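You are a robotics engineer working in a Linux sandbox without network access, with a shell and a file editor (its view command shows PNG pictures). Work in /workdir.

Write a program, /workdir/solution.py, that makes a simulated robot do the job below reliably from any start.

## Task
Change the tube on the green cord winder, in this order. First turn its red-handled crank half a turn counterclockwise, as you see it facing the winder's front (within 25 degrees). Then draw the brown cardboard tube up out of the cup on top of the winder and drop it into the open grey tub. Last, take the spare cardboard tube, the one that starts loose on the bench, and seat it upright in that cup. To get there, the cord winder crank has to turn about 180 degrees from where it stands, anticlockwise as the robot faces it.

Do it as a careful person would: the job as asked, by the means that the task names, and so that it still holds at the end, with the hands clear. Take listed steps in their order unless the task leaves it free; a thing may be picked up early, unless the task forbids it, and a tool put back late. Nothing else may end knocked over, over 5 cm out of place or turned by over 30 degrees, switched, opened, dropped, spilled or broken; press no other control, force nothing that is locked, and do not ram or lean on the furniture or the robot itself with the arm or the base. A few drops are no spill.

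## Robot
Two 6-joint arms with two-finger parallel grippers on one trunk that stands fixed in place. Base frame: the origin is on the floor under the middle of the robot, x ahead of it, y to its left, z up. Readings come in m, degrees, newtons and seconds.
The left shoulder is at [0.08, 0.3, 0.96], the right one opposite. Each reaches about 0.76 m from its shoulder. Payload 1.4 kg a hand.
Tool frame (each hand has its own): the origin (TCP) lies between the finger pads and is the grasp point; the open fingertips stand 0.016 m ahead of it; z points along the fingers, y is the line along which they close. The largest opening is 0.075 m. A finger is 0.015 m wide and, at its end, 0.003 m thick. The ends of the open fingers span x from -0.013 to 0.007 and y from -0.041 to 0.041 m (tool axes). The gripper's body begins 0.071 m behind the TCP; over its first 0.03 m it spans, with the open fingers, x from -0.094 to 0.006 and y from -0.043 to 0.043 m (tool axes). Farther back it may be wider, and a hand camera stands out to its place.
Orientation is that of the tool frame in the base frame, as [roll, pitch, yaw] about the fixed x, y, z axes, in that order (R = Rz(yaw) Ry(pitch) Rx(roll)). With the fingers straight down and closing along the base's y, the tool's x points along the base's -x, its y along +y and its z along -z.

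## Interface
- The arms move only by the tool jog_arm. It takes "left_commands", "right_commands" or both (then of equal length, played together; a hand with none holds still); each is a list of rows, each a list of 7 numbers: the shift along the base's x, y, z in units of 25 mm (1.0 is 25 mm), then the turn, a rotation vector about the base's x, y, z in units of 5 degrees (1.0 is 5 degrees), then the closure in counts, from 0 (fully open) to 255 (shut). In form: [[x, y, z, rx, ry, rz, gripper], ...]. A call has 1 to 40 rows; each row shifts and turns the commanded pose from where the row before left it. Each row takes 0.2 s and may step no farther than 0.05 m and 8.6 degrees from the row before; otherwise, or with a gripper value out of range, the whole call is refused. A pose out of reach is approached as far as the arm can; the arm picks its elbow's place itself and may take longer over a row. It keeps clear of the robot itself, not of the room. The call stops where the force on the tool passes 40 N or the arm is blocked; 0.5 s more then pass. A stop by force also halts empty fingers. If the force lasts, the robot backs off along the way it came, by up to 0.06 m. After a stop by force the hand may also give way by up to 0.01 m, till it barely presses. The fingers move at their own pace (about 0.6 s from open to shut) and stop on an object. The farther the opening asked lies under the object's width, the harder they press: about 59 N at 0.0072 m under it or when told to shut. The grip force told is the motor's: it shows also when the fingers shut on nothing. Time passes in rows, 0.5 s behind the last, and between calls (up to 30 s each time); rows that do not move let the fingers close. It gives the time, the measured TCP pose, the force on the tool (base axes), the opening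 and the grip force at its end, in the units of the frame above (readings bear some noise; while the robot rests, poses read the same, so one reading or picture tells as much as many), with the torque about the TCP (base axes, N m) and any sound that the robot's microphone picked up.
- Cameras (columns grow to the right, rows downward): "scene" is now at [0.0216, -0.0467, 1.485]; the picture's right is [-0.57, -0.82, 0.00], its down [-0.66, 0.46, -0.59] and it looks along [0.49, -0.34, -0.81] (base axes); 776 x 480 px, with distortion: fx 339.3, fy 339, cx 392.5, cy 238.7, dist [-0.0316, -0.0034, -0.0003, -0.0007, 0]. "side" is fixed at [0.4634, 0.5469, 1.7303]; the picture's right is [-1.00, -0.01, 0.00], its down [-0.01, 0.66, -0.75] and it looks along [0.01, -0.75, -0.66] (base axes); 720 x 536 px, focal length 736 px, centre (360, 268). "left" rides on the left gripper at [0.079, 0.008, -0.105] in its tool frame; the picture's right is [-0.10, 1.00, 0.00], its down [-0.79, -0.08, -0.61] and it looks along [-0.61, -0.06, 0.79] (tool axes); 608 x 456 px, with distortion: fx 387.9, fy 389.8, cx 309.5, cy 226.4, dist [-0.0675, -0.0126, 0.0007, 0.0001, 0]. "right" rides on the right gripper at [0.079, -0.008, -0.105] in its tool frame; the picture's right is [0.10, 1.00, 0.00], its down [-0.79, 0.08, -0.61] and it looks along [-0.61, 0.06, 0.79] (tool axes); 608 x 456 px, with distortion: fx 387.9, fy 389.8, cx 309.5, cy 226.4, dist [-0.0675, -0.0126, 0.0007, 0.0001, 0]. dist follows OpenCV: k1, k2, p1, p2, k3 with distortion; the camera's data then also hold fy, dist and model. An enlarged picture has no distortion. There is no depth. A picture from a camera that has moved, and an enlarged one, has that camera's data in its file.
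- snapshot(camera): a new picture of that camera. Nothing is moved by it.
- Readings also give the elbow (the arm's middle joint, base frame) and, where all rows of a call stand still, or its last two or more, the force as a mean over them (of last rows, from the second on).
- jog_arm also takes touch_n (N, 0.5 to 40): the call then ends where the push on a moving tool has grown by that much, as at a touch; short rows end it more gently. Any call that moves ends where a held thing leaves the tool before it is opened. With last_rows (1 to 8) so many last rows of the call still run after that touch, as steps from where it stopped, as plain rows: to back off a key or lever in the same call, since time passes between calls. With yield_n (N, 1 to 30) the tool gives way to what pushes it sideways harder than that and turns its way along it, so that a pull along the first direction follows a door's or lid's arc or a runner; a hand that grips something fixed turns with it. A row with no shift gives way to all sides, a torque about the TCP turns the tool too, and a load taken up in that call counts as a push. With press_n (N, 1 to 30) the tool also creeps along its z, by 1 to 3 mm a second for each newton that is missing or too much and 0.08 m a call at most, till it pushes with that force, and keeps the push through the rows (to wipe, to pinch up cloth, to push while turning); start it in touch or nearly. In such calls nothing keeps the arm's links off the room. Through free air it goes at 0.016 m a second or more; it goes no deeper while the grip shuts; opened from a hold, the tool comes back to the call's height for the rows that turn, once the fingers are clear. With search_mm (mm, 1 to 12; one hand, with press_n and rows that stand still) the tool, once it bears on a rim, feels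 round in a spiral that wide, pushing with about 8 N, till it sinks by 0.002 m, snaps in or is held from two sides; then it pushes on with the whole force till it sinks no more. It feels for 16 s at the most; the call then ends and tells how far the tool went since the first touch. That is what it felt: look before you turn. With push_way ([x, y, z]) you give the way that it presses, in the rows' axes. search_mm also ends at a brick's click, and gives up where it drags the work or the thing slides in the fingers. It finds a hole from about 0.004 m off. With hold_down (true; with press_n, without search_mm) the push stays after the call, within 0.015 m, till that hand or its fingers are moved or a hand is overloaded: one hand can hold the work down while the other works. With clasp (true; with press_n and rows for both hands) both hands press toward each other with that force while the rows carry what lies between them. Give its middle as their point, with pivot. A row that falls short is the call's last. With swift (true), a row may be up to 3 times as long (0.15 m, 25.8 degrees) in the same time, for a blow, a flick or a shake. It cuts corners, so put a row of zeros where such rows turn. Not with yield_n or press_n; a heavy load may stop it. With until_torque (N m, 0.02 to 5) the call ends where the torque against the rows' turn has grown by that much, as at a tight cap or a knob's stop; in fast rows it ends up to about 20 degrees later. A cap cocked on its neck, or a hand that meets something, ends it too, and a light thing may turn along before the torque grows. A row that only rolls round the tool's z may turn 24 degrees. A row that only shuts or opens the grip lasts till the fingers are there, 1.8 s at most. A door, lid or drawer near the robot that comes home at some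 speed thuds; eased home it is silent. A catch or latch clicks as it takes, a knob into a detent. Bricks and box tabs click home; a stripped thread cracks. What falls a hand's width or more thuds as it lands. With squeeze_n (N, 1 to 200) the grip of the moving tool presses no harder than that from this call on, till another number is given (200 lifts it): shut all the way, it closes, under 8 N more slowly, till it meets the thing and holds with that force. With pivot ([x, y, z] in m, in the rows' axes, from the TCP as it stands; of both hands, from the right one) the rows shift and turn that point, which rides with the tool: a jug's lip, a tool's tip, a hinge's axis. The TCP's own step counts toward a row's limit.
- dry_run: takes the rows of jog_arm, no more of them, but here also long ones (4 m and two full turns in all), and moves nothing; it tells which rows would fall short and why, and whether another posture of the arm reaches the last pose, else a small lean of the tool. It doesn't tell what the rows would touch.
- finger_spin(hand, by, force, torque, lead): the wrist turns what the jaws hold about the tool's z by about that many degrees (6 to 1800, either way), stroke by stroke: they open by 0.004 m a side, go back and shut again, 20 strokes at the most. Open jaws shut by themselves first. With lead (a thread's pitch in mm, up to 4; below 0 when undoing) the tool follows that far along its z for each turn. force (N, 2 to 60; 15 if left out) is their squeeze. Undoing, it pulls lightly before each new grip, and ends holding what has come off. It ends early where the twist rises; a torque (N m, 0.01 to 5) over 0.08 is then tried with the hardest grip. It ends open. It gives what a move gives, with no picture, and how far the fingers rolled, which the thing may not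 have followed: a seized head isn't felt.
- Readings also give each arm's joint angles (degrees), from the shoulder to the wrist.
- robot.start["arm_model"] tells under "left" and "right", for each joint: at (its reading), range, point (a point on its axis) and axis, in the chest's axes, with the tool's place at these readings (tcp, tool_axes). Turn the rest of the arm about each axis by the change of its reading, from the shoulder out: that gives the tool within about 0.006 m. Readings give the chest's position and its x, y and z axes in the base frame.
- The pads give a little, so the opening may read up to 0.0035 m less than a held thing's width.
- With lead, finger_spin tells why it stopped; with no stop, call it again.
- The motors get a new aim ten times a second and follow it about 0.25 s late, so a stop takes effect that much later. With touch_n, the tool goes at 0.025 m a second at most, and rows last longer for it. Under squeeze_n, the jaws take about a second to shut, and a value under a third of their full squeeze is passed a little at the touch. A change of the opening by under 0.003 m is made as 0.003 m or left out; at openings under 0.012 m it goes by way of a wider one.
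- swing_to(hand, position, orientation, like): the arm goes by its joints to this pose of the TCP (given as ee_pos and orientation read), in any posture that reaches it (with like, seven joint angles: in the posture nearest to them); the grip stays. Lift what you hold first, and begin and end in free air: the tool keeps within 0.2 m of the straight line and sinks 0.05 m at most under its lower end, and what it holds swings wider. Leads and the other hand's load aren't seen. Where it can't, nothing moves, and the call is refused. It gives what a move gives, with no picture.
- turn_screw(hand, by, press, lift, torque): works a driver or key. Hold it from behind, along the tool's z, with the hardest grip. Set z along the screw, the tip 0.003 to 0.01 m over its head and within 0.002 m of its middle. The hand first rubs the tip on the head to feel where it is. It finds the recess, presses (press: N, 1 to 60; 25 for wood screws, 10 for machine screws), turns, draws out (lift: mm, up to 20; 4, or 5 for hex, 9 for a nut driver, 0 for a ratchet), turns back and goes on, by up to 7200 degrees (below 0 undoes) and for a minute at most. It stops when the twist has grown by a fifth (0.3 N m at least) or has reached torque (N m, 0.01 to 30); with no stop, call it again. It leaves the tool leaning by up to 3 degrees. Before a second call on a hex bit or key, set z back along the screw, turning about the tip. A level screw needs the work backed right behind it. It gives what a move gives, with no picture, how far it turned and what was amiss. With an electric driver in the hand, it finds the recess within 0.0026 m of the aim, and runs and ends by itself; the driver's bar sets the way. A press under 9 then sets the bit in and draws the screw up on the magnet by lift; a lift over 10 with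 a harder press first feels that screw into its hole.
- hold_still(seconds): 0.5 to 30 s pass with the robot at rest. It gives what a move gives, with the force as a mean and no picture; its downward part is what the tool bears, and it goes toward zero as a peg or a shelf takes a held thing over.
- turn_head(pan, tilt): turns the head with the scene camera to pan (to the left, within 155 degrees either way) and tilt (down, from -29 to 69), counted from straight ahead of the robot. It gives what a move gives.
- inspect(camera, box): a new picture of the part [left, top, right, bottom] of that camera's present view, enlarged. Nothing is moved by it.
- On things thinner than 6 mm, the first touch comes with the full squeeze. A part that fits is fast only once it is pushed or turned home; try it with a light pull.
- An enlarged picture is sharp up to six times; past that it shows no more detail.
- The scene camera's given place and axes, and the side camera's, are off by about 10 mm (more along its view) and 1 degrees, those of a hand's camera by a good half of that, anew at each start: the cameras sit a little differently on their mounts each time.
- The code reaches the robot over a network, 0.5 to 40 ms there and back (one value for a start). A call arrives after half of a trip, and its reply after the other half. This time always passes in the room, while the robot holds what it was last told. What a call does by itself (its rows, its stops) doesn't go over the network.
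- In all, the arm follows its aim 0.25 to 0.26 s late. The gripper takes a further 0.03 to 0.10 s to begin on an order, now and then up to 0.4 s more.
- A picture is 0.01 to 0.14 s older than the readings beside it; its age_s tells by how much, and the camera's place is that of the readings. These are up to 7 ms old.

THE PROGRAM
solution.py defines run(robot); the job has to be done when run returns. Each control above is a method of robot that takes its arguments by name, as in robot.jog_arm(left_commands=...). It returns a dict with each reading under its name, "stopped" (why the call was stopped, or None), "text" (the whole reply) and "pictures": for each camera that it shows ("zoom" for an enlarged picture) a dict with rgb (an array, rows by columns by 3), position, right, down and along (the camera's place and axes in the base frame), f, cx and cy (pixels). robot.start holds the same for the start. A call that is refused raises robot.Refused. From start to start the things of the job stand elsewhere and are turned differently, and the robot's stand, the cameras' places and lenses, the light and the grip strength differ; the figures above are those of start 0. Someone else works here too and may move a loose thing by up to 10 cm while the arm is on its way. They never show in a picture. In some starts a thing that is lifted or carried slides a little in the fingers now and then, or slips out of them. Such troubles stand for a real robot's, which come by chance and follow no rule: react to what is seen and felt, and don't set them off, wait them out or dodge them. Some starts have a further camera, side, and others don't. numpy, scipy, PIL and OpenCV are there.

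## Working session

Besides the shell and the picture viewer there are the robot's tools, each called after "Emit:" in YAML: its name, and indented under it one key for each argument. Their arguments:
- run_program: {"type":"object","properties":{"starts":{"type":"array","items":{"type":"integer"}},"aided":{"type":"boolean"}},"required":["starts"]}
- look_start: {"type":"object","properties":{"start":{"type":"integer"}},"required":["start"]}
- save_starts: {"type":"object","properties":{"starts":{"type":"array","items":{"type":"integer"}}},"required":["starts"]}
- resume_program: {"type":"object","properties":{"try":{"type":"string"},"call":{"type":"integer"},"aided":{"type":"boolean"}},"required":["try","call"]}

Start 0 reads:
time: 0.0
left_ee_pos: [0.3968, 0.2989, 0.8849]
left_orientation: [-179.9, 0.0, 179.5]
left_contact_force: [-0.6, -0.5, 0.4]
left_torque: [0.01, -0.01, 0.0]
left_finger_gap: 0.0751
left_grasp_force: 0.0
left_joint angles: [0.2, 26.7, 0.0, 93.3, 60.0, 89.9, -0.3]
left_elbow: [0.1991, 0.2988, 1.1961]
right_ee_pos: [0.3964, -0.3024, 0.8844]
right_orientation: [-179.7, -0.1, -179.9]
right_contact_force: [-0.4, 0.4, 0.4]
right_torque: [-0.01, 0.0, 0.03]
right_finger_gap: 0.0751
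right_grasp_force: 0.1
right_joint angles: [-0.3, 26.7, 0.0, 93.4, 59.9, 90.3, -0.3]
right_elbow: [0.1991, -0.3009, 1.196]
chest position: [0.0001, -0.0002, 0.9602]
chest axes: [[1.0, 0.0, 0.0], [0.0, 1.0, 0.0], [0.0, 0.0, 1.0]]
head pan, tilt: [-34.6, 53.8]
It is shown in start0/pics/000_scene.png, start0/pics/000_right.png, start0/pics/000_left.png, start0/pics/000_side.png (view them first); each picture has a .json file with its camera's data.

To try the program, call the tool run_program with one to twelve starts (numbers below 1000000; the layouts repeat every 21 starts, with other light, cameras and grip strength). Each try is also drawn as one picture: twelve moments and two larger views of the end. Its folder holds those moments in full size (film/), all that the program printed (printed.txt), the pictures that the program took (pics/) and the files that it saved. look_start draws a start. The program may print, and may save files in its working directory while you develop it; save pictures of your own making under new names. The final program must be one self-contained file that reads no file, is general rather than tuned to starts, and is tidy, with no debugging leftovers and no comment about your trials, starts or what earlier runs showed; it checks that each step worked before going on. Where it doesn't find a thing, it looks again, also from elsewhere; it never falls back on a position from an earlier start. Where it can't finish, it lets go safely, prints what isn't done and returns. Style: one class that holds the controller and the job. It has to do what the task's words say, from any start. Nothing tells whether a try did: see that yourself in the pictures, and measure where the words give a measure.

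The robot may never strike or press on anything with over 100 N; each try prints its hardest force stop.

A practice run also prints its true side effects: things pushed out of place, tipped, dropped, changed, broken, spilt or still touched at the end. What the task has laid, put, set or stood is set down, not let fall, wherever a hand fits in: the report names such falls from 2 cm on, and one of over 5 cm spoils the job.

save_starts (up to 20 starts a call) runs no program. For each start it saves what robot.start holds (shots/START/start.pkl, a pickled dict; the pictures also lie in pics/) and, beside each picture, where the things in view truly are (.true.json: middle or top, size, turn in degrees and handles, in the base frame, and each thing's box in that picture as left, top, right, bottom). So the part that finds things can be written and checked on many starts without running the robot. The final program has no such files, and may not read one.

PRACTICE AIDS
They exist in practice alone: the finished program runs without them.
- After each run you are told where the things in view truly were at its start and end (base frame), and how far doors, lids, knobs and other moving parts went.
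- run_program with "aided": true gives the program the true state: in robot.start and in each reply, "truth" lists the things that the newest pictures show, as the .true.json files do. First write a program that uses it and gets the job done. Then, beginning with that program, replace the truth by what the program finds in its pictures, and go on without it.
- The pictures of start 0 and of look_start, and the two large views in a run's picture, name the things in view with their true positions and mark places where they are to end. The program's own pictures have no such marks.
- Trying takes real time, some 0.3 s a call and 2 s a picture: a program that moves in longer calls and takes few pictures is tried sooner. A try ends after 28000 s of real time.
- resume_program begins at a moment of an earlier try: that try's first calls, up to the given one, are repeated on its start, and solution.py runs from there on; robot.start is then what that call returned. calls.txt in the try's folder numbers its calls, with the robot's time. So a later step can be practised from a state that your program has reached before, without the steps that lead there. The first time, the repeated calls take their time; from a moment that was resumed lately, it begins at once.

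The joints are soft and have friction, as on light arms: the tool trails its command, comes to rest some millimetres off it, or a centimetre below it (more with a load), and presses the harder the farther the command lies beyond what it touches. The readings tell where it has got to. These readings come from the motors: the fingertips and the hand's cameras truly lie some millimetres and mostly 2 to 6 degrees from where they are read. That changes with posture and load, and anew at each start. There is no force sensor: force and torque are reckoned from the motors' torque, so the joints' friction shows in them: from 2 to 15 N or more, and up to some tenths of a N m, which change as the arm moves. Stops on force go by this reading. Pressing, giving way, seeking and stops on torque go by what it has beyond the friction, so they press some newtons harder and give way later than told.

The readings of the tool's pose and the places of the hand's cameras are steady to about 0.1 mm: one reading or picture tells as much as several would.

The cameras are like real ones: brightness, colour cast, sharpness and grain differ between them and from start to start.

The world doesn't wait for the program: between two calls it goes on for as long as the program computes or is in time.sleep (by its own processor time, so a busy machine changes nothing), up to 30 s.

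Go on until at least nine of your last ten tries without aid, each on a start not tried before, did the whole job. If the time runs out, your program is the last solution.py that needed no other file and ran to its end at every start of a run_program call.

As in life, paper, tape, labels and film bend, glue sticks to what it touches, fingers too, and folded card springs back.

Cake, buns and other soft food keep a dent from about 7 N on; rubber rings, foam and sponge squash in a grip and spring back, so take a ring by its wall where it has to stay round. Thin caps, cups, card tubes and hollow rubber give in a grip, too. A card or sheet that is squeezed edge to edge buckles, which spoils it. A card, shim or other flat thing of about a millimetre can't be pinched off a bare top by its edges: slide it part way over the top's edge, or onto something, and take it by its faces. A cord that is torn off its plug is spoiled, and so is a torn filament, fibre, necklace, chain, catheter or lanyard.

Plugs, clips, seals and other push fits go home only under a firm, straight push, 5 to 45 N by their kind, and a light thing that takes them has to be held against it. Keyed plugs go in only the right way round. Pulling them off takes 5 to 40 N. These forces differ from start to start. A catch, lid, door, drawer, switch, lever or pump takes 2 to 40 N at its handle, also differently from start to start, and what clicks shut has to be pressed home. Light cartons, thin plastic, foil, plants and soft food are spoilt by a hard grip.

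```bash
cd /workdir; ls -laR . | head -50; nproc; free -g; python3 -V; python3 -c "import cv2, scipy, numpy; print(cv2.__version__, scipy.__version__, numpy.__version__)"; cat start0/pics/*.json
```

```text
.:
total 16
drwxr-xr-x  4 agent agent 4096 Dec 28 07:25 .
drwxr-xr-x 22 root  root  4096 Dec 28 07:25 ..
drwxr-xr-x  2 agent agent 4096 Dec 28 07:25 pics
drwxr-xr-x  3 agent agent 4096 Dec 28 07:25 start0

./pics:
total 8
drwxr-xr-x 2 agent agent 4096 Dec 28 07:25 .
drwxr-xr-x 4 agent agent 4096 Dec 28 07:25 ..

./start0:
total 12
drwxr-xr-x 3 agent agent 4096 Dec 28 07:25 .
drwxr-xr-x 4 agent agent 4096 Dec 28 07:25 ..
drwxr-xr-x 2 agent agent 4096 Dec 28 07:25 pics

./start0/pics:
total 1740
drwxr-xr-x 2 agent agent   4096 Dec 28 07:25 .
drwxr-xr-x 3 agent agent   4096 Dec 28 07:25 ..
-rw-r--r-- 1 agent agent    278 Jan  1  1970 000_left.json
-rw-r--r-- 1 agent agent 377504 Jan  1  1970 000_left.png
-rw-r--r-- 1 agent agent    279 Jan  1  1970 000_right.json
-rw-r--r-- 1 agent agent 317759 Jan  1  1970 000_right.png
-rw-r--r-- 1 agent agent    280 Jan  1  1970 000_scene.json
-rw-r--r-- 1 agent agent 528520 Jan  1  1970 000_scene.png
-rw-r--r-- 1 agent agent    199 Jan  1  1970 000_side.json
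-rw-r--r-- 1 agent agent 521464 Jan  1  1970 000_side.png
2
               total        used        free      shared  buff/cache   available
Mem:               3           0           3           0           0           3
Swap:              0           0           0
Python 3.13.15
4.12.0 1.16.1 2.3.5
{"position": [0.3182, 0.3076, 0.9897], "right": [0.1083, 0.9941, -0.0012], "down": [0.7858, -0.0849, 0.6127], "along": [0.609, -0.0673, -0.7903], "f": 387.9, "cx": 309.5, "cy": 226.4, "fy": 389.8, "dist": [-0.0675, -0.0126, 0.0007, 0.0001, 0], "model": "radial", "age_s": 0.045}{"position": [0.3176, -0.3103, 0.9893], "right": [-0.0966, 0.9953, -0.0054], "down": [0.7878, 0.0798, 0.6108], "along": [0.6083, 0.0547, -0.7918], "f": 387.9, "cx": 309.5, "cy": 226.4, "fy": 389.8, "dist": [-0.0675, -0.0126, 0.0007, 0.0001, 0], "model": "radial", "age_s": 0.041}{"position": [0.0216, -0.0467, 1.485], "right": [-0.5682, -0.8229, 0.0], "down": [-0.6643, 0.4587, -0.5902], "along": [0.4857, -0.3354, -0.8073], "f": 339.3, "cx": 392.5, "cy": 238.7, "fy": 339.0, "dist": [-0.0316, -0.0034, -0.0003, -0.0007, 0], "model": "radial", "age_s": 0.034}{"position": [0.4634, 0.5469, 1.7303], "right": [-0.9999, -0.0101, 0.0], "down": [-0.0066, 0.6574, -0.7535], "along": [0.0076, -0.7535, -0.6574], "f": 736.3, "cx": 360.0, "cy": 268.0, "age_s": 0.056}
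```

View /workdir/start0/pics/000_scene.png

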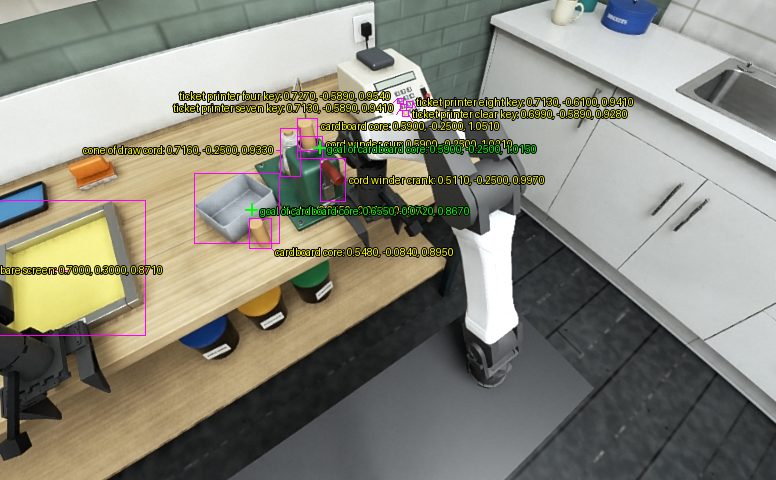

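View /workdir/start0/pics/000_side.png

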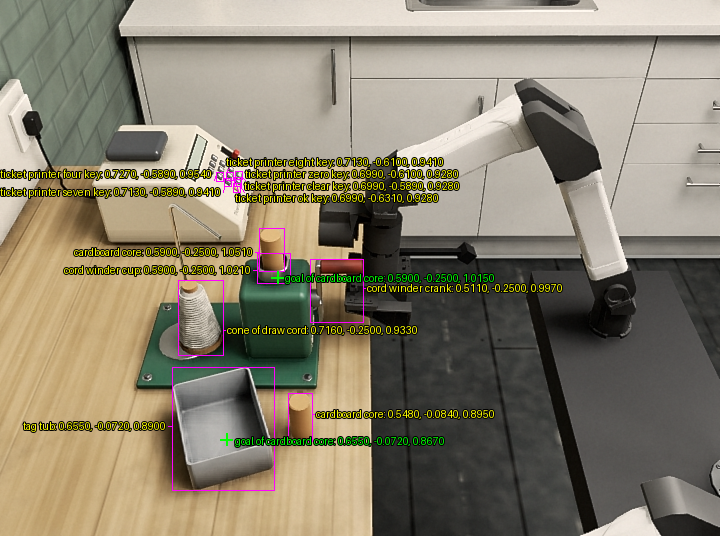

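View /workdir/start0/pics/000_right.png

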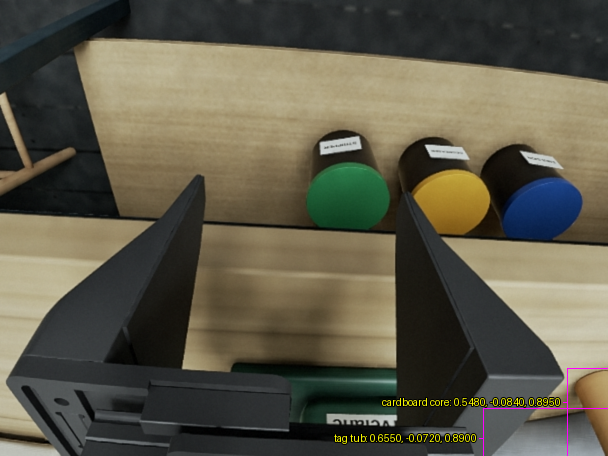

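View /workdir/start0/pics/000_left.png

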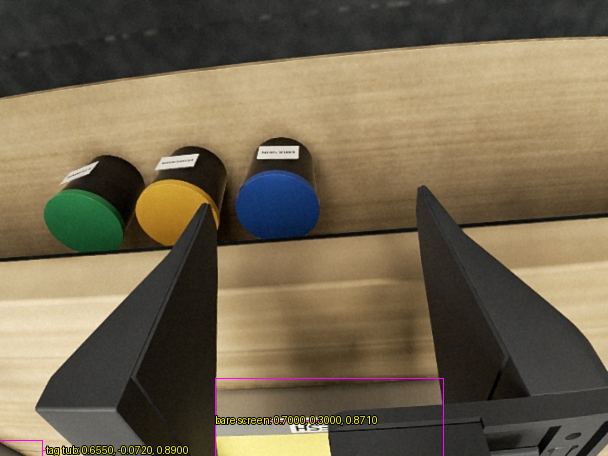

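Emit:
save_starts:
  starts: [0,1,2,3,4,5,6,7,8,9,10,11,12,13,14,15,16,17,18,19]

```text
shots/0: start.pkl, pics/000_scene.true.json, pics/000_right.true.json, pics/000_left.true.json, pics/000_side.true.json
shots/1: start.pkl, pics/000_scene.true.json, pics/000_right.true.json, pics/000_left.true.json, pics/000_side.true.json
shots/2: start.pkl, pics/000_scene.true.json, pics/000_right.true.json, pics/000_left.true.json, pics/000_side.true.json
shots/3: start.pkl, pics/000_scene.true.json, pics/000_right.true.json, pics/000_left.true.json, pics/000_side.true.json
shots/4: start.pkl, pics/000_scene.true.json, pics/000_right.true.json, pics/000_left.true.json, pics/000_side.true.json
shots/5: start.pkl, pics/000_scene.true.json, pics/000_right.true.json, pics/000_left.true.json, pics/000_side.true.json
shots/6: start.pkl, pics/000_scene.true.json, pics/000_right.true.json, pics/000_left.true.json, pics/000_side.true.json
shots/7: start.pkl, pics/000_scene.true.json, pics/000_right.true.json, pics/000_left.true.json, pics/000_side.true.json
shots/8: start.pkl, pics/000_scene.true.json, pics/000_right.true.json, pics/000_left.true.json, pics/000_side.true.json
shots/9: start.pkl, pics/000_scene.true.json, pics/000_right.true.json, pics/000_left.true.json, pics/000_side.true.json
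shots/10: start.pkl, pics/000_scene.true.json, pics/000_right.true.json, pics/000_left.true.json, pics/000_side.true.json
shots/11: start.pkl, pics/000_scene.true.json, pics/000_right.true.json, pics/000_left.true.json, pics/000_side.true.json
shots/12: start.pkl, pics/000_scene.true.json, pics/000_right.true.json, pics/000_left.true.json, pics/000_side.true.json
shots/13: start.pkl, pics/000_scene.true.json, pics/000_right.true.json, pics/000_left.true.json, pics/000_side.true.json
shots/14: start.pkl, pics/000_scene.true.json, pics/000_right.true.json, pics/000_left.true.json, pics/000_side.true.json
shots/15: start.pkl, pics/000_scene.true.json, pics/000_right.true.json, pics/000_left.true.json, pics/000_side.true.json
shots/16: start.pkl, pics/000_scene.true.json, pics/000_right.true.json, pics/000_left.true.json, pics/000_side.true.json
shots/17: start.pkl, pics/000_scene.true.json, pics/000_right.true.json, pics/000_left.true.json, pics/000_side.true.json
shots/18: start.pkl, pics/000_scene.true.json, pics/000_right.true.json, pics/000_left.true.json, pics/000_side.true.json
shots/19: start.pkl, pics/000_scene.true.json, pics/000_right.true.json, pics/000_left.true.json, pics/000_side.true.json
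```

```bash
cd /workdir; ls -R shots/0 pics | head -40; cat shots/0/pics/000_scene.true.json; echo; python3 -c "
import pickle
s=pickle.load(open('shots/0/start.pkl','rb'))
for k,v in s.items():
    if k=='pictures':
        for c,p in v.items(): print(c,{a:(b if a!='rgb' else b.shape) for a,b in p.items()})
    else: print(repr(k),':',v)
"
```

```text
pics:

shots/0:
pics
start.pkl

shots/0/pics:
000_left.json
000_left.png
000_left.true.json
000_right.json
000_right.png
000_right.true.json
000_scene.json
000_scene.png
000_scene.true.json
000_side.json
000_side.png
000_side.true.json
{"time_s": 0.0, "things": [{"name": "cord winder crank", "centre": [0.511, -0.25, 0.997], "handles": [[0.49, -0.25, 1.027]], "moves": "turns", "axis": [1.0, 0.0, 0.0], "pivot": [0.53, -0.25, 0.965], "now": -0.0, "shut_open": [0.0, 360.0], "box": [320, 158, 345, 201]}, {"name": "cardboard core", "centre": [0.59, -0.25, 1.051], "size": [0.03, 0.03, 0.07], "yaw": 180.0, "tilt": 0, "foot_top_z": [1.016, 1.086], "box": [297, 118, 317, 150]}, {"name": "tag tub", "centre": [0.655, -0.072, 0.89], "size": [0.14, 0.11, 0.06], "yaw": 109.0, "tilt": 0, "foot_top_z": [0.86, 0.92], "box": [194, 173, 279, 243]}, {"name": "cardboard core", "centre": [0.548, -0.084, 0.895], "size": [0.03, 0.03, 0.07], "yaw": -82.0, "tilt": 0, "foot_top_z": [0.86, 0.93], "box": [249, 218, 271, 248]}, {"name": "cord winder cup seat", "top": [0.59, -0.25, 1.015], "size": [0.038, 0.038], "yaw": -90.0}, {"name": "cord winder cup", "centre": [0.59, -0.25, 1.021], "moves": "turns", "axis": [0.0, 0.0, 1.0], "pivot": [0.59, -0.25, 1.01], "now": -0.0, "shut_open": [0.0, 360.0], "box": [297, 136, 322, 158]}, {"name": "bare screen", "centre": [0.7, 0.3, 0.871], "size": [0.25, 0.32, 0.022], "yaw": -90.0, "tilt": 0, "foot_top_z": [0.86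, 0.882], "box": [-6, 200, 145, 335]}, {"name": "cone of draw cord", "centre": [0.716, -0.25, 0.933], "size": [0.068, 0.065, 0.114], "yaw": -180.0, "tilt": 0, "foot_top_z": [0.876, 0.99], "box": [280, 128, 300, 176]}, {"name": "ticket printer clear key", "centre": [0.699, -0.589, 0.928], "handles": [[0.697, -0.589, 0.93]], "moves": "slides", "axis": [0.67, 0.0, -0.74], "now": -0.0, "shut_open": [0.0, 0.002], "box": [402, 110, 408, 116]}, {"name": "ticket printer seven key", "centre": [0.713, -0.589, 0.941], "handles": [[0.711, -0.589, 0.943]], "moves": "slides", "axis": [0.67, 0.0, -0.74], "now": -0.0, "shut_open": [0.0, 0.002], "box": [400, 104, 406, 110]}, {"name": "ticket printer zero key", "centre": [0.699, -0.61, 0.928], "handles": [[0.697, -0.61, 0.93]], "moves": "slides", "axis": [0.67, 0.0, -0.74], "now": -0.0, "shut_open": [0.0, 0.002]}, {"name": "ticket printer four key", "centre": [0.727, -0.589, 0.954], "handles": [[0.725, -0.589, 0.956]], "moves": "slides", "axis": [0.67, 0.0, -0.74], "now": -0.0, "shut_open": [0.0, 0.002], "box": [397, 98, 403, 103]}, {"name": "ticket printer eight key", "centre": [0.713, -0.61, 0.941], "handles": [[0.711, -0.61, 0.943]], "moves": "slides", "axis": [0.67, 0.0, -0.74], "now": -0.0, "shut_open": [0.0, 0.002], "box": [406, 101, 412, 107]}, {"name": "ticket printer ok key", "centre": [0.699, -0.631, 0.928], "handles": [[0.697, -0.631, 0.93]], "moves": "slides", "axis": [0.67, 0.0, -0.74], "now": -0.0, "shut_open": [0.0, 0.002]}]}
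'stopped' : None
'text' : time: 0.0
left_ee_pos: [0.3968, 0.2989, 0.8849]
left_orientation: [-179.9, 0.0, 179.5]
left_contact_force: [-0.6, -0.5, 0.4]
left_torque: [0.01, -0.01, 0.0]
left_finger_gap: 0.0751
left_grasp_force: 0.0
left_joint angles: [0.2, 26.7, 0.0, 93.3, 60.0, 89.9, -0.3]
left_elbow: [0.1991, 0.2988, 1.1961]
right_ee_pos: [0.3964, -0.3024, 0.8844]
right_orientation: [-179.7, -0.1, -179.9]
right_contact_force: [-0.4, 0.4, 0.4]
right_torque: [-0.01, 0.0, 0.03]
right_finger_gap: 0.0751
right_grasp_force: 0.1
right_joint angles: [-0.3, 26.7, 0.0, 93.4, 59.9, 90.3, -0.3]
right_elbow: [0.1991, -0.3009, 1.196]
chest position: [0.0001, -0.0002, 0.9602]
chest axes: [[1.0, 0.0, 0.0], [0.0, 1.0, 0.0], [0.0, 0.0, 1.0]]
head pan, tilt: [-34.6, 53.8]
'time' : 0.0
'left_ee_pos' : [0.3968, 0.2989, 0.8849]
'left_orientation' : [-179.9, 0.0, 179.5]
'left_contact_force' : [-0.6, -0.5, 0.4]
'left_torque' : [0.01, -0.01, 0.0]
'left_finger_gap' : 0.0751
'left_grasp_force' : 0.0
'left_joint angles' : [0.2, 26.7, 0.0, 93.3, 60.0, 89.9, -0.3]
'left_elbow' : [0.1991, 0.2988, 1.1961]
'right_ee_pos' : [0.3964, -0.3024, 0.8844]
'right_orientation' : [-179.7, -0.1, -179.9]
'right_contact_force' : [-0.4, 0.4, 0.4]
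'right_torque' : [-0.01, 0.0, 0.03]
'right_finger_gap' : 0.0751
'right_grasp_force' : 0.1
'right_joint angles' : [-0.3, 26.7, 0.0, 93.4, 59.9, 90.3, -0.3]
'right_elbow' : [0.1991, -0.3009, 1.196]
'chest position' : [0.0001, -0.0002, 0.9602]
'chest axes' : [[1.0, 0.0, 0.0], [0.0, 1.0, 0.0], [0.0, 0.0, 1.0]]
'head pan, tilt' : [-34.6, 53.8]
scene {'position': array([ 0.0216, -0.0467,  1.485 ]), 'right': array([-0.5682, -0.8229,  0.    ]), 'down': array([-0.6643,  0.4587, -0.5902]), 'along': array([ 0.4857, -0.3354, -0.8073]), 'f': 339.3, 'cx': 392.5, 'cy': 238.7, 'fy': 339.0, 'dist': array([-0.0316, -0.0034, -0.0003, -0.0007,  0.    ]), 'model': 'radial', 'age_s': 0.034, 'rgb': (480, 776, 3)}
right {'position': array([ 0.3176, -0.3103,  0.9893]), 'right': array([-0.0966,  0.9953, -0.0054]), 'down': array([0.7878, 0.0798, 0.6108]), 'along': array([ 0.6083,  0.0547, -0.7918]), 'f': 387.9, 'cx': 309.5, 'cy': 226.4, 'fy': 389.8, 'dist': array([-0.0675, -0.0126,  0.0007,  0.0001,  0.    ]), 'model': 'radial', 'age_s': 0.041, 'rgb': (456, 608, 3)}
left {'position': array([0.3182, 0.3076, 0.9897]), 'right': array([ 0.1083,  0.9941, -0.0012]), 'down': array([ 0.7858, -0.0849,  0.6127]), 'along': array([ 0.609 , -0.0673, -0.7903]), 'f': 387.9, 'cx': 309.5, 'cy': 226.4, 'fy': 389.8, 'dist': array([-0.0675, -0.0126,  0.0007,  0.0001,  0.    ]), 'model': 'radial', 'age_s': 0.045, 'rgb': (456, 608, 3)}
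side {'position': array([0.4634, 0.5469, 1.7303]), 'right': array([-0.9999, -0.0101,  0.    ]), 'down': array([-0.0066,  0.6574, -0.7535]), 'along': array([ 0.0076, -0.7535, -0.6574]), 'f': 736.3, 'cx': 360.0, 'cy': 268.0, 'age_s': 0.056, 'rgb': (536, 720, 3)}
'arm_model' : {'left': {'at': [0.21, 26.72, 0.0, 93.3, 59.97, 89.95, -0.32], 'range': [[-148.0, 173.0], [-88.0, 118.0], [0.0, 0.0], [2.0, 175.0], [-88.0, 88.0], [2.0, 178.0], [-118.0, 118.0]], 'point': [[0.06, 0.3, -0.0409], [0.08, 0.2999, 0.0], [0.08, 0.2999, 0.0], [0.1987, 0.2995, 0.2358], [0.4409, 0.2986, 0.1652], [0.4804, 0.2985, 0.0912], [0.4409, 0.2986, 0.0559]], 'axis': [[0.0, 0.0, -1.0], [0.0036, 1.0, 0.0], [0.0, 0.0, 0.0], [0.0036, 1.0, 0.0], [0.0036, 1.0, 0.0], [1.0, -0.0036, 0.0002], [-0.0002, 0.0009, 1.0]], 'slides': [False, False, False, False, False, False, False], 'tcp': [0.3969, 0.2989, -0.0751], 'tool_axes': [[-1.0, 0.0092, -0.0002], [0.0092, 1.0, -0.0009], [0.0002, -0.0009, -1.0]]}, 'right': {'at': [-0.25, 26.74, 0.0, 93.43, 59.93, 90.27, -0.3], 'range': [[-148.0, 173.0], [-88.0, 118.0], [0.0, 0.0], [2.0, 175.0], [-88.0, 88.0], [2.0, 178.0], [-118.0, 118.0]], 'point': [[0.06, -0.3, -0.0409], [0.08, -0.3001, 0.0], [0.08, -0.3001, 0.0], [0.1988, -0.3006, 0.2358], [0.4407, -0.3017, 0.1646], [0.4801, -0.3019, 0.0905], [0.4406, -0.3018, 0.0553]], 'axis': [[0.0, 0.0, 1.0], [0.0044, 1.0, 0.0], [0.0, 0.0, 0.0], [0.0044, 1.0, 0.0], [0.0044, 1.0, 0.0], [-1.0, 0.0044, 0.0016], [-0.0016, -0.0047, -1.0]], 'slides': [False, False, False, False, False, False, False], 'tcp': [0.3964, -0.3025, -0.0757], 'tool_axes': [[-1.0, -0.0009, 0.0016], [-0.0009, 1.0, -0.0047], [-0.0016, -0.0047, -1.0]]}}
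```

Emit:
save_starts:
  starts: [20,21,22,23,24,25,26,27,28,29,30,31,32,33,34,35,36,37,38,39]

```text
shots/20: start.pkl, pics/000_scene.true.json, pics/000_right.true.json, pics/000_left.true.json, pics/000_side.true.json
shots/21: start.pkl, pics/000_scene.true.json, pics/000_right.true.json, pics/000_left.true.json, pics/000_side.true.json
shots/22: start.pkl, pics/000_scene.true.json, pics/000_right.true.json, pics/000_left.true.json, pics/000_side.true.json
shots/23: start.pkl, pics/000_scene.true.json, pics/000_right.true.json, pics/000_left.true.json, pics/000_side.true.json
shots/24: start.pkl, pics/000_scene.true.json, pics/000_right.true.json, pics/000_left.true.json, pics/000_side.true.json
shots/25: start.pkl, pics/000_scene.true.json, pics/000_right.true.json, pics/000_left.true.json, pics/000_side.true.json
shots/26: start.pkl, pics/000_scene.true.json, pics/000_right.true.json, pics/000_left.true.json, pics/000_side.true.json
shots/27: start.pkl, pics/000_scene.true.json, pics/000_right.true.json, pics/000_left.true.json, pics/000_side.true.json
shots/28: start.pkl, pics/000_scene.true.json, pics/000_right.true.json, pics/000_left.true.json, pics/000_side.true.json
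shots/29: start.pkl, pics/000_scene.true.json, pics/000_right.true.json, pics/000_left.true.json, pics/000_side.true.json
shots/30: start.pkl, pics/000_scene.true.json, pics/000_right.true.json, pics/000_left.true.json, pics/000_side.true.json
shots/31: start.pkl, pics/000_scene.true.json, pics/000_right.true.json, pics/000_left.true.json, pics/000_side.true.json
shots/32: start.pkl, pics/000_scene.true.json, pics/000_right.true.json, pics/000_left.true.json, pics/000_side.true.json
shots/33: start.pkl, pics/000_scene.true.json, pics/000_right.true.json, pics/000_left.true.json, pics/000_side.true.json
shots/34: start.pkl, pics/000_scene.true.json, pics/000_right.true.json, pics/000_left.true.json, pics/000_side.true.json
shots/35: start.pkl, pics/000_scene.true.json, pics/000_right.true.json, pics/000_left.true.json, pics/000_side.true.json
shots/36: start.pkl, pics/000_scene.true.json, pics/000_right.true.json, pics/000_left.true.json, pics/000_side.true.json
shots/37: start.pkl, pics/000_scene.true.json, pics/000_right.true.json, pics/000_left.true.json, pics/000_side.true.json
shots/38: start.pkl, pics/000_scene.true.json, pics/000_right.true.json, pics/000_left.true.json, pics/000_side.true.json
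shots/39: start.pkl, pics/000_scene.true.json, pics/000_right.true.json, pics/000_left.true.json, pics/000_side.true.json
```

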